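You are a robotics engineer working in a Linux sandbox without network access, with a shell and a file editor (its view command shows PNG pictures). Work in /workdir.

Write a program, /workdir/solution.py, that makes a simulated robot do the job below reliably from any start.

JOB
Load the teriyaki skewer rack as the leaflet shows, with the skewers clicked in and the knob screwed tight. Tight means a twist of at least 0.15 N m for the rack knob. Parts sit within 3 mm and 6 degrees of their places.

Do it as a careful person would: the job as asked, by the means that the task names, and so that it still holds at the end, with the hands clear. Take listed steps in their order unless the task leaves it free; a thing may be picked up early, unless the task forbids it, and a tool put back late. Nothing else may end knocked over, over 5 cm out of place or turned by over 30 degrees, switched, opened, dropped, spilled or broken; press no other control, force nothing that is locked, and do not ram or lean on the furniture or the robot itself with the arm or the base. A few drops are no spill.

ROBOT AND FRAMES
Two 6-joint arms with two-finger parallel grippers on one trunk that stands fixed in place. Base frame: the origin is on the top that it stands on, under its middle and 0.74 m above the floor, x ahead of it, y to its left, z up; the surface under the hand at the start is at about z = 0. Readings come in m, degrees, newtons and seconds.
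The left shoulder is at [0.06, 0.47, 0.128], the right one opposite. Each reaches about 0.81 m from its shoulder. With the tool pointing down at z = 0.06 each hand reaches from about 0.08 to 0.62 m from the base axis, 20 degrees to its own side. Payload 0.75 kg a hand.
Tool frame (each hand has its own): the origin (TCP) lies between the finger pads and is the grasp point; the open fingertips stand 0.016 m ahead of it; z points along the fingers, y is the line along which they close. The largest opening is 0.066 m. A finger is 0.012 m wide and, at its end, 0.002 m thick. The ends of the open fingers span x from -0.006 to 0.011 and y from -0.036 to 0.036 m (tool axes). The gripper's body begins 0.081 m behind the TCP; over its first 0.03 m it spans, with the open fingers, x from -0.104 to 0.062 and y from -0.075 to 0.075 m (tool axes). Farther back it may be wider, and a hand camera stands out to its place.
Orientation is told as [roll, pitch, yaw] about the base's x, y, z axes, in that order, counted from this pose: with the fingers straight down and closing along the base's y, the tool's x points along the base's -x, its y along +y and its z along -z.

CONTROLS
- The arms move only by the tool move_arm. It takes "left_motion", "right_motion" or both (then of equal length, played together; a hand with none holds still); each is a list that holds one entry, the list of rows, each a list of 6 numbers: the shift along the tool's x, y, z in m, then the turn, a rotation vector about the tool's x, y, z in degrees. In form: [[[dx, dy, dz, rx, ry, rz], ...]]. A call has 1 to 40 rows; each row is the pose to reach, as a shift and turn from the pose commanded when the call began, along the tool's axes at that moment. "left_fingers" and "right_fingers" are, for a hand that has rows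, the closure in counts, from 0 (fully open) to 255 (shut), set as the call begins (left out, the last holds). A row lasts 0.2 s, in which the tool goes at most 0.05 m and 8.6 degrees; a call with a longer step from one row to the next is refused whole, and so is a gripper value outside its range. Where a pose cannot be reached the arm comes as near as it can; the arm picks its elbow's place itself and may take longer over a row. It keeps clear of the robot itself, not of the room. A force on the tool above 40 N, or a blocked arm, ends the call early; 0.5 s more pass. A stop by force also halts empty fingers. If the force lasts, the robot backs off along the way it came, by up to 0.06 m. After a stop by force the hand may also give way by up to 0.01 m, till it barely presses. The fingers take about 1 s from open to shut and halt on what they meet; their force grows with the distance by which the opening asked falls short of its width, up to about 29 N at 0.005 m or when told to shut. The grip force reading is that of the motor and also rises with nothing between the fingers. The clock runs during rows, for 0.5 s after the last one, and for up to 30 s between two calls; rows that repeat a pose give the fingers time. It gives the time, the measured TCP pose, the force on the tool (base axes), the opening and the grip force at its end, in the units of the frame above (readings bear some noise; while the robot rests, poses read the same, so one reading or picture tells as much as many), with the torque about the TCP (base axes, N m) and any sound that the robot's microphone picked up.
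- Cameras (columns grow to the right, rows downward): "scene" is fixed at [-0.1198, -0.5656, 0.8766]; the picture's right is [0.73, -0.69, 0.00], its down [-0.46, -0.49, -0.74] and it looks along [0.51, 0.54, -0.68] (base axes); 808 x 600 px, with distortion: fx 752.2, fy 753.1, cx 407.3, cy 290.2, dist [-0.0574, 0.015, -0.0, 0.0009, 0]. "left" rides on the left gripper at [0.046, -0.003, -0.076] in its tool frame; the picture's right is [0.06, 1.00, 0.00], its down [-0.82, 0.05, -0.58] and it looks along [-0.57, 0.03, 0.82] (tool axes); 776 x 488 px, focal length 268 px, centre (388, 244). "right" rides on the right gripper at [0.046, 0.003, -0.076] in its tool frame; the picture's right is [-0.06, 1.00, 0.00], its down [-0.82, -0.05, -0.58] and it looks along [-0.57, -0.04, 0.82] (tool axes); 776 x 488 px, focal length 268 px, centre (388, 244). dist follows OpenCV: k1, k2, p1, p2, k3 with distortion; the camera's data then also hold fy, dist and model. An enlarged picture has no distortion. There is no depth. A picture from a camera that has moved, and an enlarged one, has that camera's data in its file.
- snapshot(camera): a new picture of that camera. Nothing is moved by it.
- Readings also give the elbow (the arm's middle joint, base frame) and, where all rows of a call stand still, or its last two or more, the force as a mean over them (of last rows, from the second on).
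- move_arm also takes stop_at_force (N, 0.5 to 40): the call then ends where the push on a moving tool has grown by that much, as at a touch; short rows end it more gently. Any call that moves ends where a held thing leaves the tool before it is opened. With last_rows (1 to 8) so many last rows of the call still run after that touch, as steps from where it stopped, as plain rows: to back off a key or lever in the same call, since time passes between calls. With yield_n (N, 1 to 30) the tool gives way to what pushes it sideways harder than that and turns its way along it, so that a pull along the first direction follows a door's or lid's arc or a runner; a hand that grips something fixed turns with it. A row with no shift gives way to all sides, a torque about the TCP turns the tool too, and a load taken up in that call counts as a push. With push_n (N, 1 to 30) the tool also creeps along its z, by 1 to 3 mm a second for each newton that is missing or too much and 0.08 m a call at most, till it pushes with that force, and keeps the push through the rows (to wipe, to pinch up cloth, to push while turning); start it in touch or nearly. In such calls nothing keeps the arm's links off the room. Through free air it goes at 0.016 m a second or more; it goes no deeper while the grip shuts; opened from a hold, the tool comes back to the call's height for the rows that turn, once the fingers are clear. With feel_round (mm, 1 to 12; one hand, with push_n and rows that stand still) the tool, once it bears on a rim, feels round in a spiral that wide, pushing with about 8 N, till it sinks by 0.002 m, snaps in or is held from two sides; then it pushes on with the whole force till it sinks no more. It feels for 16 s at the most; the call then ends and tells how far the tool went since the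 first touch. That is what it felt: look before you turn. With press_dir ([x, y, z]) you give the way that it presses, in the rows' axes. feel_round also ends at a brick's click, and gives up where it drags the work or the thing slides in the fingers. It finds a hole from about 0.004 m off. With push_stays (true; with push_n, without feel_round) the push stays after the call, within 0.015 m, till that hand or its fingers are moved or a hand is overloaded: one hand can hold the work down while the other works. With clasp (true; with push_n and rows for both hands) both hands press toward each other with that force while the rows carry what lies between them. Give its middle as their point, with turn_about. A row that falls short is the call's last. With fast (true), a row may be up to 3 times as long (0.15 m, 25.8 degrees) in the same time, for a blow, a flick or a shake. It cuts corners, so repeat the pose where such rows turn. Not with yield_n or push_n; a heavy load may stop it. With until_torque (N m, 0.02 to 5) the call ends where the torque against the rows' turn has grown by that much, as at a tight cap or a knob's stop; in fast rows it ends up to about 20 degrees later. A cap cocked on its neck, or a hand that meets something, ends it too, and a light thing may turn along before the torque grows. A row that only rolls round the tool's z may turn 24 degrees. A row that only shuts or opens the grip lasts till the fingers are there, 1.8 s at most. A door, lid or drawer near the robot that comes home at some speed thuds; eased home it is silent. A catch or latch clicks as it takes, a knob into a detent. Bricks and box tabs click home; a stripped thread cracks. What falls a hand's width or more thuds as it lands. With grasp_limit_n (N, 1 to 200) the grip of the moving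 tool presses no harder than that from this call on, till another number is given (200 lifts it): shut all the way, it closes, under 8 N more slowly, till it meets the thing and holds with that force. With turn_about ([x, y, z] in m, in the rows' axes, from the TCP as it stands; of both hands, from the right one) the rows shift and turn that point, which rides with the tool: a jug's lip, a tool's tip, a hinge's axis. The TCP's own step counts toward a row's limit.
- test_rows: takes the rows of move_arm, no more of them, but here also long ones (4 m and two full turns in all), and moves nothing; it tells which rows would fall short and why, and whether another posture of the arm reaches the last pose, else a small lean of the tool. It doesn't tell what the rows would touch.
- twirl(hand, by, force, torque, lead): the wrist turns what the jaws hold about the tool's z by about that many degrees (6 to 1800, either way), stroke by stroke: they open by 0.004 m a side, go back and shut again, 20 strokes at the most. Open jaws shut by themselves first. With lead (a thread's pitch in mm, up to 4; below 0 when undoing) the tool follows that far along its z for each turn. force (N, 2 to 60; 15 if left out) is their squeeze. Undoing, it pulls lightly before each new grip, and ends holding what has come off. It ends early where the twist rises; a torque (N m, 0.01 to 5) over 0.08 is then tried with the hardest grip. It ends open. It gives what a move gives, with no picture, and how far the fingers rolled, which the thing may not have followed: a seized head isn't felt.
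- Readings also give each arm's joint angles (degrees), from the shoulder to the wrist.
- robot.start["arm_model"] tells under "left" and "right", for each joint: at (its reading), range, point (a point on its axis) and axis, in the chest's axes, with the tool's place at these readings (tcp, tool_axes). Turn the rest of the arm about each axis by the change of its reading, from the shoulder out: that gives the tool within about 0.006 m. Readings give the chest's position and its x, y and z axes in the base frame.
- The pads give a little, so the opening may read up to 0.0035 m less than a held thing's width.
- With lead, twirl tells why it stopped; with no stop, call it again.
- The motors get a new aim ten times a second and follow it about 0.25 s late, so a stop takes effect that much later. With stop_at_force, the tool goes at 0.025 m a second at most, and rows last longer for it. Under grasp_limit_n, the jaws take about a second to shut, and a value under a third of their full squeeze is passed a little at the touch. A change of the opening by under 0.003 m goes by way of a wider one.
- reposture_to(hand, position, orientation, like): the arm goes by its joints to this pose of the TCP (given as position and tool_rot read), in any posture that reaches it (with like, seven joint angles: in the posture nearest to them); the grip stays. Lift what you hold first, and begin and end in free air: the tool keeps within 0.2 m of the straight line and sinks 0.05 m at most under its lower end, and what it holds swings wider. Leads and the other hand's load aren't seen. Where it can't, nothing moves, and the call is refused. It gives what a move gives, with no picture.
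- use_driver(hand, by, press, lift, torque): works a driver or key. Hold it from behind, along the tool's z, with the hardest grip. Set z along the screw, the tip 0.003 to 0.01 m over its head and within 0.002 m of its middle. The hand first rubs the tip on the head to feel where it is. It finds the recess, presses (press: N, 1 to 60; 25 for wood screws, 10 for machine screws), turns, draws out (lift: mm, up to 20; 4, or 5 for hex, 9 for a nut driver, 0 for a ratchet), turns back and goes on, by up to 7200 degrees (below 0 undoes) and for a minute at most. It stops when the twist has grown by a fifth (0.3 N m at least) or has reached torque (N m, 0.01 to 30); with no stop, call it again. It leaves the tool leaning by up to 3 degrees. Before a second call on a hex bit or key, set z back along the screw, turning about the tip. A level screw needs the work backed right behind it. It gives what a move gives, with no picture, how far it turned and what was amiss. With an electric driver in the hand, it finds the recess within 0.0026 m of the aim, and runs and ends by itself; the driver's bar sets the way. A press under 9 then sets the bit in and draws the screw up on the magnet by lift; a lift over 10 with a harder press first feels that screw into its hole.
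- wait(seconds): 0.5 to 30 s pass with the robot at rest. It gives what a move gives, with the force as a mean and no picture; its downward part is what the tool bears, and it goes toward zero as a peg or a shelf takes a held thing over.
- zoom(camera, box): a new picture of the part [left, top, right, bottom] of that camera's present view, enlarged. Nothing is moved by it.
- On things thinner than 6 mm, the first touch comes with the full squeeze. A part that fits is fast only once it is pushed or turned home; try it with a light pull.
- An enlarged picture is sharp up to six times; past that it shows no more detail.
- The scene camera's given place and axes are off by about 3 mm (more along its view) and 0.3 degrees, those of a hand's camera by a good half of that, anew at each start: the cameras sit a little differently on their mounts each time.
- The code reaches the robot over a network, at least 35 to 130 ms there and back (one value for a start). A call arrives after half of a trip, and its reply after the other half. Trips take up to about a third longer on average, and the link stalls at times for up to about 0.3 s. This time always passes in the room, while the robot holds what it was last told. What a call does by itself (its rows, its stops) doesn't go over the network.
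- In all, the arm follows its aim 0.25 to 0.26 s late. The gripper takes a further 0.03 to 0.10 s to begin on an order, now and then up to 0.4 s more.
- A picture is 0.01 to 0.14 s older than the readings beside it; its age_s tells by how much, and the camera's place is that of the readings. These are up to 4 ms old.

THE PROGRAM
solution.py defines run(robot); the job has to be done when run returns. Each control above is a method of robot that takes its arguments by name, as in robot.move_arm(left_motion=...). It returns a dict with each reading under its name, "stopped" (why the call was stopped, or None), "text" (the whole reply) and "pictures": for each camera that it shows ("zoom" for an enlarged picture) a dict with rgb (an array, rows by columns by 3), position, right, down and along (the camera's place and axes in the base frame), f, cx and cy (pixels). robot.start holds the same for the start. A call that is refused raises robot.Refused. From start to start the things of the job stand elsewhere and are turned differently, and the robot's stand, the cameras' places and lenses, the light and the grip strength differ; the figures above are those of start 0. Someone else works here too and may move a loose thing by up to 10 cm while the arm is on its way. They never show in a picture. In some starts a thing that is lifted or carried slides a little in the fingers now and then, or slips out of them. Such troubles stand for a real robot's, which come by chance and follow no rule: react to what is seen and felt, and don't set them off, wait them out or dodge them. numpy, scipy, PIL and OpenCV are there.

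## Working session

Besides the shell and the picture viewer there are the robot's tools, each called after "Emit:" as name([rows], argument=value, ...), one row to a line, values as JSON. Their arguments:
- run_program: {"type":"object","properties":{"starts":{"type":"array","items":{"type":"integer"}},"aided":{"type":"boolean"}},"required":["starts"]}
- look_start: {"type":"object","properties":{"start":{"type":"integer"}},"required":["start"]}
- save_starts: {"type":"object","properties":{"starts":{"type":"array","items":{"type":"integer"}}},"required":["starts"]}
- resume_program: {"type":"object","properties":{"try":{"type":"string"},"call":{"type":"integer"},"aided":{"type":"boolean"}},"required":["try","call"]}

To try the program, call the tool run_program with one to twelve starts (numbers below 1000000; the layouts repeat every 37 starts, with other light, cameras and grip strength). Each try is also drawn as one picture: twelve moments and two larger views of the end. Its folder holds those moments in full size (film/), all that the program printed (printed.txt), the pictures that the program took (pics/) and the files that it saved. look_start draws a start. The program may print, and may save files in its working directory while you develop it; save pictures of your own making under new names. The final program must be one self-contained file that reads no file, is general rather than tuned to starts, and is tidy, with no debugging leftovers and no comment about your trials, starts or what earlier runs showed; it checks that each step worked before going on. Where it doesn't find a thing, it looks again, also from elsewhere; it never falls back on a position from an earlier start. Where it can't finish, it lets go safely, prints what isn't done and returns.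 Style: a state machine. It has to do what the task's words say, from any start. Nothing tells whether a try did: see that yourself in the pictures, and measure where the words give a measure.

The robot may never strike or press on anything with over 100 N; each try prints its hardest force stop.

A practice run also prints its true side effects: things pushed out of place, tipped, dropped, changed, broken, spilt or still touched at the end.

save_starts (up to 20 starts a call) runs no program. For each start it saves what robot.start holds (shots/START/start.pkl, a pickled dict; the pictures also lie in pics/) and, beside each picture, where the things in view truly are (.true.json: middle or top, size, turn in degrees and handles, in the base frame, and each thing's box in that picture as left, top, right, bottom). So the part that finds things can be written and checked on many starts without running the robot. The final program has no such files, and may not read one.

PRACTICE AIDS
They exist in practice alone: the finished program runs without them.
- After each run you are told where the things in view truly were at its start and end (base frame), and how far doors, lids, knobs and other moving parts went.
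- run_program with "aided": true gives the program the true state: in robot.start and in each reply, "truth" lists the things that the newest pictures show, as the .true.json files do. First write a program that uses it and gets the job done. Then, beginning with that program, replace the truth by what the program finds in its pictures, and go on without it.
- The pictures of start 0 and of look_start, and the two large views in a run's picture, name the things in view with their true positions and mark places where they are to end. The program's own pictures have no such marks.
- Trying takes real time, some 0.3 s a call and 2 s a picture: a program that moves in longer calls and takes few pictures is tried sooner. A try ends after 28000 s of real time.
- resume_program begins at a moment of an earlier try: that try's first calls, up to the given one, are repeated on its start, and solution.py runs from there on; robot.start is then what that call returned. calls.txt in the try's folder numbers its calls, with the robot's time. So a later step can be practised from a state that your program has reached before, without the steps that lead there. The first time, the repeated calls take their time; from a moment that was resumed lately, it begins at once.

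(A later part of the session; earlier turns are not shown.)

```bash
cd /workdir; ls; ls dev runs; cat dev/p1_arm.py
```

```text
dev
pics
runs
shots
solution.py
start0
dev:
_lib.py
ba.py
ba_003_start0_left.pkl
ba_003_start1_left.pkl
ba_003_start2_left.pkl
ba_003_start4_left.pkl
ba_004_start1_left.pkl
ba_004_start4_left.pkl
ba_004_start5_left.pkl
d_log.py
e1.py
e2.py
e3.py
e4.py
e5.py
e_head0.py
fit1.py
fit2.py
mont.py
p1_arm.py
p2_vision.py
sagfit.py
show.py
tools.py
vw.py
x_core.py

runs:
002_start0
003_start0
003_start1
003_start2
003_start4
004_start1
004_start4
004_start5
005_start0
005_start1
005_start9
006_start0
007_start0
"""Loads the teriyaki skewer rack: skewers, five layers of food, top spider, knob."""
import itertools

import cv2
import numpy as np
from scipy import ndimage
from scipy.linalg import block_diag
from scipy.optimize import least_squares
from scipy.spatial.transform import Rotation

UP = np.array([0.0, 0.0, 1.0])
TOOL_DOWN = np.diag([-1.0, 1.0, -1.0])
FULL_GAP = 0.066


# ---------------------------------------------------------------- geometry

def turn(vector):
    return cv2.Rodrigues(np.asarray(vector, float))[0]


def turn_vector(matrix):
    return Rotation.from_matrix(matrix).as_rotvec()


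def attitude(heading, tilt=0.0, spin=0.0, roll=0.0):
    """Tool axes: fingers down, leaning along the heading by tilt, across it by roll."""
    lean = Rotation.from_euler("ZXY", [heading, roll, -tilt], degrees=True).as_matrix()
    return lean @ turn(UP * np.radians(spin)) @ TOOL_DOWN


def unit(vector):
    return vector / np.linalg.norm(vector, axis=-1, keepdims=True)


def toward(degrees):
    angle = np.radians(degrees)
    return np.stack([np.cos(angle), np.sin(angle), 0.0 * angle], axis=-1)


def bearing(vector):
    return np.degrees(np.arctan2(vector[1], vector[0]))


def wrap(degrees, period=360.0):
    return (degrees + period / 2) % period - period / 2


def at_height(point, z):
    return np.array([point[0], point[1], z])


def apart(a, b):
    """Distance in plan."""
    return float(np.hypot(a[0] - b[0], a[1] - b[1]))


class View:
    """A picture together with the pose of the camera that took it."""

    def __init__(self, picture, tool, mount):
        self.rgb = np.asarray(picture["rgb"])
        self.focal = picture["f"]
        self.centre = np.array([picture["cx"], picture["cy"]]) - 0.5
        self.size = np.array(self.rgb.shape[1::-1])
        self.place(tool, mount)

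    def place(self, tool, mount):
        self.tcp, self.tool_axes = tool
        self.eye = self.tcp + self.tool_axes @ mount[0]
        self.axes = self.tool_axes @ mount[1]

    def project(self, points):
        local = (np.asarray(points) - self.eye) @ self.axes
        return local[..., :2] / np.maximum(local[..., 2:], 1e-3) * self.focal + self.centre

    def ray(self, pixels):
        flat = (np.asarray(pixels, float) - self.centre) / self.focal
        return unit(np.concatenate([flat, np.ones_like(flat[..., :1])], axis=-1) @ self.axes.T)

    def on_level(self, pixels, z):
        ray = self.ray(pixels)
        return self.eye + ray * (z - self.eye[2]) / ray[..., 2:]

    def in_tool(self, points):
        return (points - self.tcp) @ self.tool_axes


# -------------------------------------------------------------------- arms

class Arm:
    """One arm, moved in true coordinates through its calibrated joint offsets."""

    FRICTION_BAND = np.radians([0.45, 0.45, 0.65, 0.25, 0.25, 0.3])

    def __init__(self, robot, side):
        self.robot, self.side = robot, side
        sign = 1.0 if side == "left" else -1.0
        self.shoulder = np.array([0.06, 0.47 * sign, 0.128])
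        self.joint_signs = np.array([-sign, 1, 1, -sign, 1, -sign])
        self.errors = np.zeros(15)
        self.read(robot.start)
        picture = robot.start["pictures"][side]
        axes = np.array([picture["right"], picture["down"], picture["along"]]).T
        self.nominal_mount = (np.array([0.0464, -0.0028 * sign, -0.0761]),
                              turn(turn_vector(self.chain(self.joints)[1].T @ axes)))
        self.sag = np.radians([0, 0, -0.2, 0, -0.9, 0])
        self.command = self.joints + self.sag

    def chain(self, joints):
        """TCP, tool axes, and a point on each joint's axis with that axis."""
        links = ([0, 0, 0], [0.06, 0, 0.3], [0, 0, 0.3], [0, 0, 0], [0, 0, 0], [0, 0, 0.1997])
        point, frame, points, axes = self.shoulder, np.eye(3), [], []
        for angle, index, link in zip(joints, (2, 1, 1, 2, 1, 2), links):
            points.append(point)
            axes.append(frame[:, index])
            frame = frame @ turn(np.eye(3)[index] * angle)
            point = point + frame @ link
        return point, frame, np.array(points), np.array(axes)

    def solve(self, position, axes, seed):
        joints = np.array(seed)
        for _ in range(40):
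            tcp, frame, points, hinges = self.chain(joints)
            miss = np.r_[position - tcp, turn_vector(axes @ frame.T)]
            if np.abs(miss).max() < 1e-6:
                break
            jacobian = np.r_[np.cross(hinges, tcp - points).T, hinges.T]
            step = np.linalg.solve(jacobian.T @ jacobian + 1e-5 * np.eye(6), jacobian.T @ miss)
            joints += step * min(1.0, 0.4 / np.abs(step).max())
        return joints

    def joint_error(self, joints, errors):
        """Zero offsets plus the bending of shoulder, elbow and wrist under the arm's weight."""
        tcp, _, points, hinges = self.chain(joints)
        lever = np.einsum("ij,ij->i", hinges, np.cross((points[4] + tcp) / 2 - points, -UP))
        error = errors[:6].copy()
        error[[1, 2, 4]] += lever[[1, 2, 4]] * errors[12:15]
        return error

    def true_pose(self, joints, errors):
        return self.chain(joints + self.joint_error(joints, errors))[:2]

    def mount(self, errors):
        return self.nominal_mount[0] + errors[6:9], turn(errors[9:12]) @ self.nominal_mount[1]

    def joints_for(self, position, axes, seed):
        true = self.solve(position, axes, seed)
        return true - self.joint_error(true, self.errors)

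    def read(self, reply):
        side = self.side
        axes = Rotation.from_euler("xyz", reply[side + "_tool_rot"], degrees=True).as_matrix() @ TOOL_DOWN
        coarse = np.radians(np.delete(reply[side + "_joint angles"], 2)) * self.joint_signs
        self.joints = self.solve(np.array(reply[side + "_position"]), axes, coarse)
        self.tcp, self.axes = self.true_pose(self.joints, self.errors)
        self.gap = reply[side + "_finger_gap"]
        self.force = np.array(reply.get(side + "_mean force", reply[side + "_wrist_force"]))
        self.reply = reply

    def play(self, commands, gap=None, **options):
        """Runs a list of joint commands as rows; tells whether all of them were reached."""
        for first in range(0, len(commands), 40):
            origin, frame = self.chain(self.command)[:2]
            batch = commands[first:first + 40]
            poses = [self.chain(joints) for joints in batch]
            rows = [np.r_[(pose[0] - origin) @ frame, np.degrees(turn_vector(frame.T @ pose[1]))].tolist()
                    for pose in poses]
            arguments = {self.side + "_motion": [rows], **options}
            if gap is not None and first == 0:
                arguments[self.side + "_fingers"] = int(round(255 * (1 - gap / FULL_GAP)))
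            self.read(self.robot.move_arm(**arguments))
            self.command = batch[-1]
            if self.reply["stopped"] or "out of reach" in self.reply["text"]:
                self.command = self.joints + self.sag
                return False
        return True

    def line(self, start, position, axes, step):
        """Joint values along the straight way from the joints start to a true pose."""
        origin, frame = self.true_pose(start, self.errors)
        swing = turn_vector(frame.T @ axes)
        count = int(max(np.linalg.norm(position - origin) / step, np.degrees(np.linalg.norm(swing)) / 7.5)) + 1
        way = [start]
        for part in np.arange(1, count + 1) / count:
            way.append(self.joints_for(origin + part * (position - origin), frame @ turn(part * swing), way[-1]))
        return way[1:]

    def move(self, *poses, step=0.035, gap=None, **options):
        way = [self.command - self.sag]
        for position, axes in poses:
            way += self.line(way[-1], np.asarray(position, float), axes, step)
        return self.play([joints + self.sag for joints in way[1:] + way[-1:]], gap, **options)

    def shiver(self, command):
        """A dying shiver that leaves the joints in the middle of their friction bands."""
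        band = self.FRICTION_BAND * [1, 1, -1, 1, 1, 1]
        return [command + band * size for size in (1.7, -1.5, 1.3, -1.15, 1.0, -0.8, 0.0)]

    def settle(self, position, axes, tolerance=0.0012, tries=4):
        goal = self.joints_for(position, axes, self.joints)
        for attempt in range(tries):
            way = [joints + self.sag for joints in self.line(self.command - self.sag, position, axes, 0.03)]
            if not self.play(way + self.shiver(goal + self.sag)):
                return False
            self.sag += (goal - self.joints) * (0.6 if attempt else 0.85)
            if np.linalg.norm(position - self.tcp) < tolerance:
                break
        return True

    def grip(self, gap, **options):
        return self.play([self.command], gap, **options)

    def look(self):
        picture = self.robot.snapshot(camera=self.side)["pictures"][self.side]
        return View(picture, (self.tcp, self.axes), self.mount(self.errors))

    def look_closely(self, points, margin):
        """An enlarged picture that holds the points with a margin (m) around them."""
        whole = View(self.robot.start["pictures"][self.side], (self.tcp, self.axes), self.mount(self.errors))
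        offsets = margin * np.r_[np.eye(3), -np.eye(3)] @ whole.axes.T
        pixels = whole.project(np.reshape(points, (-1, 1, 3)) + offsets).reshape(-1, 2)
        low, high = pixels.min(axis=0), pixels.max(axis=0)
        half = whole.size / 2 * np.clip(((high - low) / whole.size).max(), 1 / 6, 1.0)
        middle = np.clip((low + high) / 2, half, whole.size - half)
        box = [int(round(edge)) for edge in np.r_[middle - half, middle + half]]
        picture = self.robot.zoom(camera=self.side, box=box)["pictures"]["zoom"]
        return View(picture, (self.tcp, self.axes), self.mount(self.errors))


# ------------------------------------------------------------- calibration

def find_features(view):
    """SIFT features of the picture's stereographic map, which turning the camera leaves alike."""
    scale, half = 2.4 * view.focal, np.array([345, 260])

    def flat(mapped):
        radial = (mapped - half) / scale
        return 2 * radial / (1 - (radial ** 2).sum(axis=-1, keepdims=True))

    grid = np.dstack(np.meshgrid(np.arange(2 * half[0]), np.arange(2 * half[1])))
    source = (flat(grid) * view.focal + view.centre).astype(np.float32)
    grey = cv2.remap(cv2.cvtColor(view.rgb, cv2.COLOR_RGB2GRAY), source, None, cv2.INTER_CUBIC)
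    inside = ((source > 8) & (source < view.size - 8)).all(axis=-1).astype(np.uint8)
    sift = cv2.SIFT_create(1500, contrastThreshold=0.015, enable_precise_upscale=True)
    keys, descriptors = sift.detectAndCompute(grey, inside)
    return flat(np.array([key.pt for key in keys]).reshape(-1, 2)), descriptors


def find_tracks(views):
    """Features seen in three views or more, each as a list of (view index, image direction)."""
    features = [find_features(view) for view in views]
    parent = {}

    def root(node):
        while parent.setdefault(node, node) != node:
            node = parent[node]
        return node

    for i, j in itertools.combinations(range(len(views)), 2):
        (here, first), (there, second) = features[i], features[j]
        if min(len(here), len(there)) < 20:
            continue
        pairs = np.array([(best.queryIdx, best.trainIdx) for best, other in cv2.BFMatcher().knnMatch(first, second, k=2)
                          if best.distance < 0.75 * other.distance
                          and np.abs(here[best.queryIdx] - there[best.trainIdx]).max() > 0.01])
        if len(pairs) < 20:
            continue
        fits = cv2.findEssentialMat(here[pairs[:, 0]], there[pairs[:, 1]], np.eye(3),
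                                    cv2.USAC_ACCURATE, 0.999, 1 / views[i].focal)[1]
        if fits is not None and fits.sum() >= 15:
            for a, b in pairs[fits[:, 0] > 0]:
                parent[root((i, a))] = root((j, b))
    groups = {}
    for node in list(parent):
        groups.setdefault(root(node), []).append(node)
    return [[(i, features[i][0][k]) for i, k in group] for group in groups.values()
            if len({i for i, _ in group}) == len(group) >= 3]


def meet(eyes, rays):
    """The point nearest to all the rays, and how firmly they fix it."""
    across = np.eye(3) - np.einsum("ki,kj->kij", rays, rays)
    total = across.sum(axis=0) + 1e-9 * np.eye(3)
    return np.linalg.solve(total, np.einsum("kij,kj->i", across, eyes)), np.linalg.eigvalsh(total)[0]


def calibrate(arm, views, readings):
    """Bundle adjustment of the arm's errors; returns how many sightings agree with the result."""
    points, sightings = [], []
    for track in find_tracks(views):
        eyes = np.array([views[i].eye for i, _ in track])
        rays = np.array([unit(views[i].axes @ np.r_[seen, 1.0]) for i, seen in track])
        point, firmness = meet(eyes, rays)
        if firmness > 0.01 and ((point - eyes) * rays).sum(axis=1).min() > 0.08:
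            sightings += [(i, len(points), seen) for i, seen in track]
            points.append(point)
    if len(points) < 30:
        return 0
    points = np.array(points)
    view_of, point_of, seen = (np.array(column) for column in zip(*sightings))
    count, size = len(views), len(arm.errors)
    spread = np.r_[0.001, 0.008, 0.008, 0.06, 0.03, 0.06, [0.002] * 3, [0.005] * 3, 0.01, 0.01, 0.02,
                   np.tile([0.00015] * 3 + [0.0007] * 3, count)]
    state = np.r_[arm.errors, np.zeros(6 * count)]

    def cameras(values):
        for view, joints, slack in zip(views, readings, values[size:].reshape(-1, 6)):
            tcp, axes = arm.true_pose(joints, values)
            view.place((tcp + slack[:3], turn(slack[3:]) @ axes), arm.mount(values))
        return np.array([view.eye for view in views]), np.array([view.axes for view in views])

    def gather(index, values, length):
        total = np.zeros((length,) + values.shape[1:])
        np.add.at(total, index, values)
        return total

    for step in range(20):
        eyes, axes = cameras(state)
        if step % 10 == 0:
            nudged = [cameras(state + 1e-5 * nudge) for nudge in np.eye(len(state))]
            by_state = np.array([np.c_[e - eyes, turn_vector(a @ axes.transpose(0, 2, 1))].ravel()
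                                 for e, a in nudged]).T / 1e-5
        offset = points[point_of] - eyes[view_of]
        local = np.einsum("kij,ki->kj", axes[view_of], offset)
        miss = (local[:, :2] / local[:, 2:] - seen) * views[0].focal
        by_local = np.concatenate([np.tile(np.eye(2), (len(local), 1, 1)), -local[:, :2, None] / local[:, 2:, None]], 2)
        by_point = views[0].focal / local[:, 2:, None] * by_local @ axes[view_of].transpose(0, 2, 1)
        by_camera = np.concatenate([-by_point, np.cross(by_point, offset[:, None])], axis=2)
        weight = (10 / (1 + (miss ** 2).sum(axis=1) / max(0.5, 10 * 0.7 ** step) ** 2))[:, None, None]
        point_t, camera_t = weight * by_point.transpose(0, 2, 1), weight * by_camera.transpose(0, 2, 1)
        inverse = np.linalg.inv(gather(point_of, point_t @ by_point, len(points)) + 100 * np.eye(3))
        point_slope = gather(point_of, point_t @ miss[..., None], len(points))
        mixed = np.zeros((len(points), count, 6, 3))
        mixed[point_of, view_of] = camera_t @ by_point
        mixed = mixed.reshape(len(points), -1, 3)
        reduced = (block_diag(*gather(view_of, camera_t @ by_camera, count))
                   - np.tensordot(mixed @ inverse, mixed, ([0, 2], [0, 2])))
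        slope = (gather(view_of, camera_t @ miss[..., None], count).ravel()
                 - (mixed @ inverse @ point_slope).sum(axis=0).ravel())
        change = -np.linalg.solve(by_state.T @ reduced @ by_state + np.diag(spread ** -2),
                                  by_state.T @ slope + state / spread ** 2)
        points -= (inverse @ (point_slope + (by_state @ change @ mixed)[..., None]))[..., 0]
        state += change
    cameras(state)
    arm.errors = state[:size]
    arm.read(arm.reply)
    return int((np.linalg.norm(miss, axis=1) < 0.8).sum())
```

```bash
cd /workdir/dev; cat p2_vision.py; echo ------; cat d_log.py; echo ------; cat e_head0.py; echo ------; cat e3.py; echo -----; cat e5.py; echo -----; cat vw.py; echo ----; cat show.py
```

```text
# ------------------------------------------------------------------ vision

class Plan:
    """A square piece of a picture, redrawn as if it lay on a level plane seen from above."""

    def __init__(self, view, middle, half, grain, axes=np.eye(3)):
        self.middle, self.grain, self.axes = np.asarray(middle, float), grain, axes
        self.reach = int(half / grain)
        steps = np.arange(-self.reach, self.reach + 1) * grain
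        self.x, self.y = np.meshgrid(steps, steps)
        pixels = view.project(self.middle + np.dstack([self.x, self.y]) @ axes[:, :2].T).astype(np.float32)
        self.seen = ((pixels > 1) & (pixels < view.size - 2)).all(axis=-1)
        self.rgb = cv2.remap(view.rgb, pixels, None, cv2.INTER_LINEAR, borderMode=cv2.BORDER_REPLICATE)
        self.rgb = self.rgb.astype(np.float32)

    def point(self, column, row):
        return self.middle + self.axes[:, :2] @ (np.array([column, row]) - self.reach) * self.grain

    def peak(self, score, within):
        """The best place on a score map within a distance of the middle, and its score."""
        allowed = np.where((np.hypot(self.x, self.y) <= within) & self.seen, score, -9.0)[1:-1, 1:-1]
        row, column = np.add(np.unravel_index(allowed.argmax(), allowed.shape), 1)
        shifts = [np.clip((a - c) / min(2 * (a + c - 2 * b), -1e-9), -0.5, 0.5)
                  for a, b, c in (score[row, column - 1:column + 2], score[row - 1:row + 2, column])]
        return self.point(column + shifts[0], row + shifts[1]), float(allowed.max())


def slopes(image, blur):
    smooth = cv2.GaussianBlur(image, (0, 0), blur)
    return cv2.Sobel(smooth, -1, 1, 0, scale=1 / 8), cv2.Sobel(smooth, -1, 0, 1, scale=1 / 8)


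def edge_field(rgb, blur=1.2, faint=2.0):
    """Edge directions as doubled angles, so that it is all one which side is the brighter."""
    gx, gy = slopes(rgb, blur)
    xx, yy, xy = (gx * gx).sum(axis=-1), (gy * gy).sum(axis=-1), (gx * gy).sum(axis=-1)
    level = cv2.dilate(xx + yy, np.ones((5, 5))) + faint ** 2
    return (xx - yy) / level, 2 * xy / level


def ring_kernel(radii, grain):
    reach = int(max(radii) / grain) + 3
    x, y = np.meshgrid(*[np.arange(-reach, reach + 1)] * 2)
    rings = [np.exp(-0.5 * ((np.hypot(x, y) - radius / grain) / 0.8) ** 2) for radius in radii]
    return sum(ring / ring.sum() for ring in rings) / len(rings), np.arctan2(y, x)


def ring_score(plan, radii):
    """How well circular edges of these radii are met round each point, up to about 0.8."""
    weight, angle = ring_kernel(radii, plan.grain)
    first, second = edge_field(plan.rgb)
    return cv2.filter2D(first, -1, weight * np.cos(2 * angle)) + cv2.filter2D(second, -1, weight * np.sin(2 * angle))


def grain_at(view, point):
    return np.linalg.norm(point - view.eye) / view.focal


def find_rings(view, guess, radii, within, axes=np.eye(3)):
    grain = max(grain_at(view, guess), max(radii) / 70)
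    plan = Plan(view, guess, within + max(radii) + 6 * grain, grain, axes)
    return plan.peak(ring_score(plan, radii), within)


def find_rod(view, foot, top, radius, within):
    """Fits the two outlines of a rod; within bounds the sideways shift of its foot and its top."""
    across = unit(np.cross(top - foot, view.eye - foot))
    grain = max(0.0001, 0.7 * grain_at(view, (foot + top) / 2))
    reach = int((max(within) + radius) / grain) + 5
    parts = np.linspace(0, 1, 80)
    points = (foot + np.outer(parts, top - foot))[:, None] + np.outer(np.arange(-reach, reach + 1) * grain, across)
    strip = cv2.remap(view.rgb, view.project(points).astype(np.float32), None, cv2.INTER_LINEAR,
                      borderMode=cv2.BORDER_REPLICATE)
    edges = np.maximum(edge_field(strip.astype(np.float32), 1.0, 1.5)[0], 0)
    sides = [ndimage.shift(edges, (0, side * radius / grain), order=1) for side in (-1, 1)]
    both = (np.minimum(*sides) + sides[0] + sides[1]) / 3
    low, high = np.meshgrid(*[np.arange(-limit, limit + 1e-9, grain / 2) for limit in within])
    columns = reach + (low[..., None] + (high - low)[..., None] * parts) / grain
    rows = np.broadcast_to(np.arange(len(parts)), columns.shape)
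    score = ndimage.map_coordinates(both, [rows, columns], order=1).mean(axis=-1)
    best = np.unravel_index(score.argmax(), score.shape)
    return foot + low[best] * across, top + high[best] * across, float(score[best])
------


import pickle, time, builtins
np.set_printoptions(precision=2,suppress=True,linewidth=170)
_out=open('out.txt','w')
class Log:
    me=None
    def __init__(s,robot):
        s.r=robot; s.start=robot.start; s.Refused=robot.Refused; s.n=0; Log.me=s
        s.f=open('log.pkl','wb'); s.put('start',{},robot.start,0)
    def put(s,name,kw,rep,dt):
        d={k:v for k,v in rep.items() if k!='pictures'}
        d['pictures']={c:{k:v for k,v in p.items() if k!='rgb'} for c,p in rep.get('pictures',{}).items()}
        pickle.dump((s.n,name,kw,d,dt),s.f); s.f.flush(); s.n+=1
        if name not in('zoom','snapshot'):
            x=[l for l in rep['text'].split('\n') if not l.startswith(('left_','right_','chest','clock','left joints','right joints'))]
            if x or rep['stopped']: print('  >>',name,rep['stopped'],x)
    def __getattr__(s,name):
        def f(**kw):
            t=time.time(); rep=getattr(s.r,name)(**kw); s.put(name,kw,rep,time.time()-t); return rep
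        return f
def print(*a): builtins.print('[%d]'%(Log.me.n-1),*a,file=_out,flush=True)
_vf=open('views.pkl','wb')
def _wrap(fn):
    def g(self,*a,**k):
        v=fn(self,*a,**k); d=dict(v.__dict__); d.pop('rgb'); d['n']=Log.me.n-1; d['side']=self.side; d['joints']=self.joints; d['errors']=self.errors; d['gap']=self.gap;d['nominal']=self.nominal_mount
        import sys; d['by']=sys._getframe(1).f_code.co_name
        pickle.dump(d,_vf); _vf.flush(); return v
    return g
Arm.look=_wrap(Arm.look); Arm.look_closely=_wrap(Arm.look_closely)
------
def arms(robot):
    L=Arm(robot,'left'); R=Arm(robot,'right')
    L.errors=np.r_[np.radians([0,.01,.18,-1.08,.05,-.67]),np.array([-.85,1.82,2.69])/1e3,np.radians([.05,.22,-.03,-.14,-.01,.08])]
    R.errors=np.r_[np.radians([0,.29,-.35,-1.55,1.67,-4.18]),np.array([1.73,.76,-.48])/1e3,np.radians([.04,.2,-.04,-.15,-.21,-.36])]
    L.read(L.reply);R.read(R.reply)
    return L,R
def A(*a): return np.array(a,float)
def st(a,s=''): print(s,'tcp',a.tcp*1e3,'cmd-meas',(a.true_pose(a.command-a.sag,a.errors)[0]-a.tcp)*1e3,'F',a.force,'gap',a.gap,a.reply[a.side+'_grasp_force'],'sag',np.degrees(a.sag))
def prep(robot):
    if 'left_position' not in robot.start: robot.start.update(robot.wait(seconds=.5))
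    robot=Log(robot)
    for c in ('left','right'):
        if c not in robot.start['pictures']: robot.start['pictures'][c]=robot.snapshot(camera=c)['pictures'][c]
    return robot
------
TOUR={'left':[(0.25,0.42,0.30,-10,0,0),(0.36,0.44,0.30,-15,0,0),(0.34,0.33,0.28,0,-50,0),(0.22,0.30,0.26,10,20,0),(0.22,0.22,0.24,25,50,0),(0.30,0.20,0.30,-15,0,0),(0.30,0.17,0.26,0,40,20),(0.30,0.17,0.26,0,40,-20),(0.33,0.15,0.25,0,130,0),(0.33,0.15,0.25,0,70,0),(0.28,0.05,0.24,15,50,0),(0.25,0.07,0.24,0,-20,0)],
'right':[(0.28,-0.40,0.28,0,0,0),(0.22,-0.30,0.26,15,-40,0),(0.30,-0.25,0.28,-15,0,0),(0.30,-0.17,0.26,0,-40,20),(0.30,-0.17,0.26,0,-40,-20),(0.33,-0.15,0.25,0,-130,0),(0.33,-0.12,0.25,0,-70,0),(0.28,-0.05,0.24,20,-40,0),(0.28,-0.12,0.24,0,20,0)]}
def tour(arm):
    views=[];rd=[]
    for x,y,z,t,s,r in TOUR[arm.side]:
        p=np.array([x,y,z]); arm.move((p,attitude(bearing(p-arm.shoulder),t,s,r)))
        views.append(arm.look()); rd.append(arm.joints)
    t=time.time();n=calibrate(arm,views,rd);e=arm.errors
    print(arm.side,n,np.degrees(e[:6]),e[6:9]*1e3,np.degrees(e[9:]),time.time()-t)
    return views
def run(robot):
    robot=Log(robot)
    L=Arm(robot,'left'); R=Arm(robot,'right')
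    for a in (L,R): a.move((at_height(a.tcp,.3),a.axes))
    L.move(((.25,.42,.3),attitude(0)))
    tour(R); R.move(((.28,-.35,.28),attitude(20)))
    tour(L)
-----
def sz(robot,box=(255,220,385,380)): robot.zoom(camera='scene',box=list(box))
def run(robot):
    robot=prep(robot); L,R=arms(robot)
    sk=A(.4096,.3643,0); a=attitude(-17)
    L.grip(.02); L.settle(sk+[0,0,.2],a); L.settle(sk+[0,0,.145],a); st(L); L.look()
    L.grip(0); st(L); L.look()
    L.move((sk+[0,0,.18],a),step=.008); st(L)
    L.move((sk+[0,0,.34],a)); st(L); L.look(); L.look_closely(L.tcp-[0,0,.13],.02)
    so=A(.3005,.1431,0); a=attitude(-40)
    L.move((so+[0,0,.34],a),(so+[0,0,.19],a)); L.settle(so+[0,0,.175],a); st(L);L.look(); L.look_closely(so+[0,0,.03],.02); sz(robot)
    for z in np.arange(.172,.12,-.003):
        ok=L.move((so+[0,0,z],a)); st(L,z)
        if not ok or 'click' in L.reply['text'] or L.force[2]>28: break
    L.look();L.look_closely(so+[0,0,.03],.02); sz(robot)
    z0=L.tcp[2]
    for z in np.arange(z0,z0+.01,.003):
        ok=L.move((so+[0,0,z],a)); st(L,z)
    L.move((so+[0,0,z0],a));L.grip(.02);L.move((so+[0,0,.23],a));L.look();sz(robot)
-----
import pickle, glob, os, sys
from mont import mont
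_src=''.join(open('/workdir/dev/'+f).read() for f in ('p1_arm.py','p2_vision.py') if os.path.exists('/workdir/dev/'+f))
open('/workdir/dev/_lib.py','w').write(_src)
from _lib import *
np.set_printoptions(precision=2,suppress=True,linewidth=170)
class LV(View):
    def __init__(s): pass
    @property
    def rgb(s):
        if '_rgb' not in s.__dict__: s._rgb=np.ascontiguousarray(cv2.imread(s.file)[:,:,::-1])
        return s._rgb
def pk(fn):
    f=open(fn,'rb'); L=[]
    while True:
        try: L.append(pickle.load(f))
        except Exception: return L
def views(run):
    run='/workdir/runs/'+run
    files=sorted(glob.glob(run+'/pics/*.png'),key=lambda s:int(os.path.basename(s).split('_')[0]))
    files=[x for x in files if not os.path.basename(x).startswith('000_')]
    ns=[n for n,name,kw,d,dt in pk(run+'/log.pkl') if name in('zoom','snapshot')]
    if len(files)!=len(ns): print('warning',len(files),len(ns))
    fm=dict(zip(ns,files[max(0,len(files)-len(ns)):]));V=[]
    for d in pk(run+'/views.pkl'):
        v=LV();v.__dict__.update(d);v.file=fm.get(d['n']);V.append(v)
    return V
def fake(v):
    a=Arm.__new__(Arm);a.shoulder=np.array([.06,.47 if v.side=='left' else -.47,.128]);a.nominal_mount=v.nominal;return a
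def replace(v,e):
    a=fake(v);v.place(a.true_pose(v.joints,e),a.mount(e))
def plan(v,c,half,z,px):
    g=np.arange(-half,half,px);X,Y=np.meshgrid(c[0]+g,c[1]-g)
    return cv2.remap(v.rgb,v.project(np.dstack([X,Y,0*X+z])).astype(np.float32),None,cv2.INTER_CUBIC)[:,:,::-1].copy()
def bgr(v): return v.rgb[:,:,::-1].copy()
def dots(im,px,col=(0,255,0),r=1):
    for p in np.reshape(px,(-1,2)):
        if np.abs(p).max()<1e4: cv2.circle(im,tuple(int(x) for x in np.round(p*16)),int(r*16),col,-1 if r<3 else 1,cv2.LINE_AA,4)
----
import sys,glob,os,cv2
from mont import mont
run=sys.argv[1]
if run=='last': run=sorted(os.listdir('/workdir/runs'))[-1]
fs=sorted(glob.glob(f'/workdir/runs/{run}/pics/*.png'),key=lambda s:int(os.path.basename(s).split('_')[0]))
fs=[f for f in fs if not os.path.basename(f).startswith('000_')]
fs=eval('fs'+sys.argv[2]) if len(sys.argv)>2 else fs
ims=[]
for f in fs:
    im=cv2.imread(f);im=im[(im.shape[0]-int(im.shape[1]*.629))//2:][:int(im.shape[1]*.629)];cv2.putText(im,os.path.basename(f)[:-4],(5,30),0,1,(0,255,255),2);ims.append(im)
mont(ims,'/workdir/pics/m1.png',int(sys.argv[3]) if len(sys.argv)>3 else 4,int(sys.argv[4]) if len(sys.argv)>4 else 400)
```

View /workdir/start0/pics/000_scene.png

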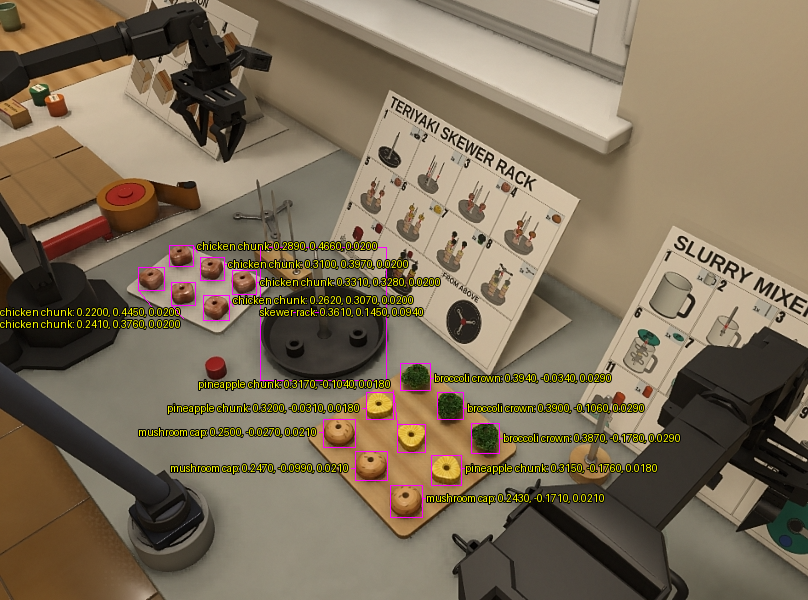

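```bash
cd /workdir/dev; cat mont.py; cat sagfit.py; cat e4.py; python3 show.py 006_start0 '[:36]' 6 330; cat ../runs/007_start0/out.txt | cut -c1-200
```

```text
import sys, cv2, numpy as np
def mont(ims, out, cols=3, w=640):
    ims=[cv2.imread(i) if isinstance(i,str) else i for i in ims]
    h=max(int(i.shape[0]*w/i.shape[1]) for i in ims)
    rows=(len(ims)+cols-1)//cols
    M=np.zeros((rows*h,cols*w,3),np.uint8)
    for k,i in enumerate(ims):
        hh=int(i.shape[0]*w/i.shape[1])
        M[(k//cols)*h:(k//cols)*h+hh,(k%cols)*w:(k%cols+1)*w]=cv2.resize(i,(w,hh),interpolation=cv2.INTER_AREA)
    cv2.imwrite(out,M)
if __name__=='__main__':
    mont(sys.argv[4:],sys.argv[1],int(sys.argv[2]),int(sys.argv[3]))
from vw import *
class Rb: pass
def data(run,side):
    L=pk(f'../runs/{run}/log.pkl');r=Rb();r.start=L[0][3];a=Arm(r,side)
    cp=np.array(r.start[side+'_position']);cR=TOOL_DOWN.copy();D=[];qo=a.joints
    for n,name,kw,d,dt in L:
        if side+'_motion' in kw:
            rows=np.array(kw[side+'_motion'][0]);r=rows[-1]
            if d['stopped'] or 'out of reach' in d['text']: break
            prev=[x for x in np.r_[np.zeros((1,6)),rows] if abs(x-r).max()>1e-9]
            a.read(d)
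            if prev: pp=cp+cR@prev[-1][:3];pR=cR@turn(np.radians(prev[-1][3:]))
            cp=cp+cR@r[:3];cR=cR@turn(np.radians(r[3:]))
            if not prev: continue
            qc=a.solve(cp,cR,a.joints);dq=np.degrees(qc-a.solve(pp,pR,qc))
            dith=len(rows)>7 and abs(r).max()<1e-9
            s=np.where(abs(dq)>1.3,np.sign(dq),np.nan)*(0 if dith else 1)
            if dith: s=np.zeros(6)
            tcp,_,P,H=a.chain(a.joints);J=np.r_[np.cross(H,tcp-P).T,H.T]
            lev=np.array([np.einsum('ij,ij->i',H,np.cross(c-P,-UP)) for c in (P[2],P[4],tcp)])
            D.append((np.degrees(qc-a.joints),s,np.degrees(np.linalg.inv(J)[:,:3])/1e3,lev))
    return D
runs=[(r,'left') for r in ['003_start0','003_start1','004_start1','004_start4','004_start5','005_start0','005_start1','005_start9']]+[(r,'right') for r in ['005_start0','005_start1','005_start9']]
A=[];b=[];jj=[]
for k,(r,sd) in enumerate(runs):
    for E,s,Ji,lev in data(r,sd):
        for j in range(6):
            if np.isnan(s[j]): continue
            x=np.zeros(13+3*len(runs));x[j]=s[j];x[13+3*k:16+3*k]=-Ji[j]
            if j==1: x[6:9]=lev[0,1],lev[1,1]-lev[0,1],lev[2,1]-lev[1,1]
            if j==2: x[9:11]=lev[1,2],lev[2,2]-lev[1,2]
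            if j==3: x[11]=lev[2,3]
            if j==4: x[12]=lev[2,4]
            A.append(x);b.append(E[j]);jj.append(j)
A=np.array(A);b=np.array(b);jj=np.array(jj);x=np.linalg.lstsq(A,b)[0]
print('band',x[:6],'sh',x[6:9],'el',x[9:11],'w',x[11:13]);print(x[13:].reshape(-1,3).T);print([((A@x-b)[jj==j].std().round(2),(jj==j).sum()) for j in range(6)])
def run(robot):
    robot=prep(robot); L,R=arms(robot)
    rack=A(.358,.1445,0)
    for p,h,t in [((.27,.14,.13),0,10),((.33,.22,.21),-70,0),((.27,.14,.2),0,30),((.34,.23,.21),-80,30)]:
        L.move((at_height(L.tcp,.24),L.axes),(at_height(p,.24),attitude(h,t)),(p,attitude(h,t))); L.settle(A(*p),attitude(h,t)); st(L)
        L.look()
        if t<20: L.look_closely(rack+[-.058,0,.02],.02); L.look_closely(rack+[.029,.05,.02],.02); L.look_closely(rack+[0,0,.02],.1)
        L.look_closely(rack+[0,0,.175],.02)
    kn=A(.192,.199,.01)
    for p,h,t in [((.18,.2,.06),0,10),((.192,.23,.05),-90,20)]:
        L.move((at_height(L.tcp,.24),L.axes),(at_height(p,.24),attitude(h,t)),(p,attitude(h,t))); L.settle(A(*p),attitude(h,t)); st(L)
        L.look_closely(kn,.02)
    for p,h,t in [((.22,.376,.08),0,10),((.238,.4,.07),-90,20)]:
        L.move((at_height(L.tcp,.14),L.axes),(at_height(p,.14),attitude(h,t)),(p,attitude(h,t))); L.settle(A(*p),attitude(h,t)); st(L)
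        L.look_closely(A(.238,.376,.025),.025)
    sp=A(.478,.467,.01)
    for p,h,t in [((.44,.48,.13),0,0),((.48,.5,.14),-90,0)]:
        L.move((at_height(L.tcp,.24),L.axes),(at_height(p,.24),attitude(h,t)),(p,attitude(h,t))); L.settle(A(*p),attitude(h,t)); st(L)
        L.look_closely(sp,.065);L.look_closely(sp,.02);L.look_closely(sp+[-.04,.043,0],.015)
    sk=A(.409,.363,0)
    for p,h,t in [((.409,.43,.21),-90,20),((.35,.363,.21),0,20),((.409,.363,.22),0,0)]:
        L.move((at_height(L.tcp,.24),L.axes),(at_height(p,.24),attitude(h,t)),(p,attitude(h,t))); L.settle(A(*p),attitude(h,t)); st(L)
        L.look();L.look_closely(sk+[0,0,.165],.02);L.look_closely(sk+[0,0,.025],.02)
    for g in (.03,.015,0):
        L.grip(g); st(L); L.look()
    L.grip(.03)
[9]  tcp [408.94 364.33 145.34] cmd-meas [ 0.26 -0.01 -0.14] F [-1.1 -0.3 -0.1] gap 0.0199 0.1 sag [ 0.09  0.43 -0.56  0.04 -0.92 -0.28]
[11]  tcp [408.24 364.52 145.44] cmd-meas [ 0.96 -0.21 -0.24] F [-2.05  0.71 -0.18] gap 0.0031 29.7 sag [ 0.09  0.43 -0.56  0.04 -0.92 -0.28]
[13]  tcp [408.18 364.62 172.74] cmd-meas [ 1.42 -0.32  7.26] F [-0.9  0.8 -4.8] gap 0.0031 29.0 sag [ 0.09  0.43 -0.56  0.04 -0.92 -0.28]
[14]  tcp [411.06 363.56 340.68] cmd-meas [-1.46  0.74 -0.68] F [-6.3  2.6 -6.3] gap 0.0031 28.2 sag [ 0.09  0.43 -0.56  0.04 -0.92 -0.28]
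[20]  tcp [300.63 142.96 174.57] cmd-meas [-0.05  0.05  0.17] F [ 1.7 -2.5 -1.1] gap 0.0031 28.9 sag [ 0.45 -0.27 -0.61 -0.1  -0.55  0.3 ]
[24] 0.172 tcp [300.93 142.47 174.66] cmd-meas [-0.43  0.63 -2.66] F [ 2.3 -3.   1.3] gap 0.0031 29.1 sag [ 0.45 -0.27 -0.61 -0.1  -0.55  0.3 ]
[25] 0.16899999999999998 tcp [300.93 142.47 172.27] cmd-meas [-0.43  0.63 -3.27] F [ 3.8 -4.7  2.1] gap 0.0031 28.9 sag [ 0.45 -0.27 -0.61 -0.1  -0.55  0.3 ]
[26] 0.16599999999999998 tcp [301.33 141.88 171.26] cmd-meas [-0.83  1.22 -5.26] F [ 2.3 -4.8  1.4] gap 0.0031 28.8 sag [ 0.45 -0.27 -0.61 -0.1  -0.55  0.3 ]
[27] 0.16299999999999998 tcp [301.23 141.89 169.96] cmd-meas [-0.73  1.21 -6.96] F [ 2.6 -3.6  5.8] gap 0.0031 28.6 sag [ 0.45 -0.27 -0.61 -0.1  -0.55  0.3 ]
[28] 0.15999999999999998 tcp [301.64 141.39 169.96] cmd-meas [-1.14  1.71 -9.96] F [ 1.4 -4.   8.9] gap 0.0031 28.9 sag [ 0.45 -0.27 -0.61 -0.1  -0.55  0.3 ]
[29] 0.15699999999999997 tcp [301.64 141.39 169.96] cmd-meas [ -1.14   1.71 -12.95] F [ 1.6 -3.2 10.5] gap 0.0031 29.1 sag [ 0.45 -0.27 -0.61 -0.1  -0.55  0.3 ]
[30] 0.15399999999999997 tcp [302.15 140.7  169.95] cmd-meas [ -1.65   2.4  -15.95] F [ 1.4 -2.4 12.1] gap 0.0031 29.1 sag [ 0.45 -0.27 -0.61 -0.1  -0.55  0.3 ]
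[31] 0.15099999999999997 tcp [302.55 140.   169.84] cmd-meas [ -2.05   3.1  -18.84] F [ 2.5 -2.6 14.4] gap 0.0031 28.7 sag [ 0.45 -0.27 -0.61 -0.1  -0.55  0.3 ]
[32] 0.14799999999999996 tcp [302.96 139.61 169.63] cmd-meas [ -2.46   3.49 -21.63] F [ 1.5 -3.1 15.9] gap 0.0031 29.1 sag [ 0.45 -0.27 -0.61 -0.1  -0.55  0.3 ]
[33] 0.14499999999999996 tcp [303.86 138.72 168.42] cmd-meas [ -3.36   4.38 -23.42] F [ 2.  -2.5 16.5] gap 0.0031 28.7 sag [ 0.45 -0.27 -0.61 -0.1  -0.55  0.3 ]
[34] 0.14199999999999996 tcp [303.56 139.13 165.42] cmd-meas [ -3.06   3.97 -23.42] F [ 1.8 -0.9 17.1] gap 0.0031 28.9 sag [ 0.45 -0.27 -0.61 -0.1  -0.55  0.3 ]
[35] 0.13899999999999996 tcp [304.07 138.94 162.83] cmd-meas [ -3.57   4.16 -23.83] F [ 1.  -1.3 17.2] gap 0.0031 29.5 sag [ 0.45 -0.27 -0.61 -0.1  -0.55  0.3 ]
[36] 0.13599999999999995 tcp [304.07 139.15 158.93] cmd-meas [ -3.57   3.95 -22.93] F [ 1.5 -1.1 16.6] gap 0.0031 28.7 sag [ 0.45 -0.27 -0.61 -0.1  -0.55  0.3 ]
[37] 0.13299999999999995 tcp [304.68 138.26 156.43] cmd-meas [ -4.18   4.84 -23.43] F [ 1.3 -1.1 17. ] gap 0.0031 29.1 sag [ 0.45 -0.27 -0.61 -0.1  -0.55  0.3 ]
[38] 0.12999999999999995 tcp [304.68 138.67 153.13] cmd-meas [ -4.18   4.43 -23.13] F [ 1.1 -0.1 16.3] gap 0.0032 28.7 sag [ 0.45 -0.27 -0.61 -0.1  -0.55  0.3 ]
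[39] 0.12699999999999995 tcp [304.98 138.08 150.94] cmd-meas [ -4.48   5.02 -23.94] F [ 1.6 -1.5 16.7] gap 0.0031 29.3 sag [ 0.45 -0.27 -0.61 -0.1  -0.55  0.3 ]
[40] 0.12399999999999994 tcp [305.19 138.09 147.94] cmd-meas [ -4.69   5.01 -23.93] F [ 1.5 -1.4 16.6] gap 0.0031 29.1 sag [ 0.45 -0.27 -0.61 -0.1  -0.55  0.3 ]
[41] 0.12099999999999994 tcp [304.89 138.2  145.54] cmd-meas [ -4.39   4.9  -24.54] F [ 2.  -1.5 17.2] gap 0.0031 28.6 sag [ 0.45 -0.27 -0.61 -0.1  -0.55  0.3 ]
[45] 0.14553648766776528 tcp [299.04 146.25 148.17] cmd-meas [ 1.46 -3.15 -2.64] F [-2.3  4.  -3.3] gap 0.0034 28.7 sag [ 0.45 -0.27 -0.61 -0.1  -0.55  0.3 ]
[46] 0.14853648766776528 tcp [299.44 145.74 150.97] cmd-meas [ 1.06 -2.64 -2.44] F [-4.3  4.  -2.3] gap 0.0034 29.2 sag [ 0.45 -0.27 -0.61 -0.1  -0.55  0.3 ]
[47] 0.15153648766776529 tcp [299.54 145.72 153.78] cmd-meas [ 0.96 -2.62 -2.24] F [-2.8  4.  -2.5] gap 0.0034 28.9 sag [ 0.45 -0.27 -0.61 -0.1  -0.55  0.3 ]
[48] 0.1545364876677653 tcp [299.53 145.81 155.98] cmd-meas [ 0.97 -2.71 -1.44] F [-2.2  3.6 -3.5] gap 0.0034 28.3 sag [ 0.45 -0.27 -0.61 -0.1  -0.55  0.3 ]
```

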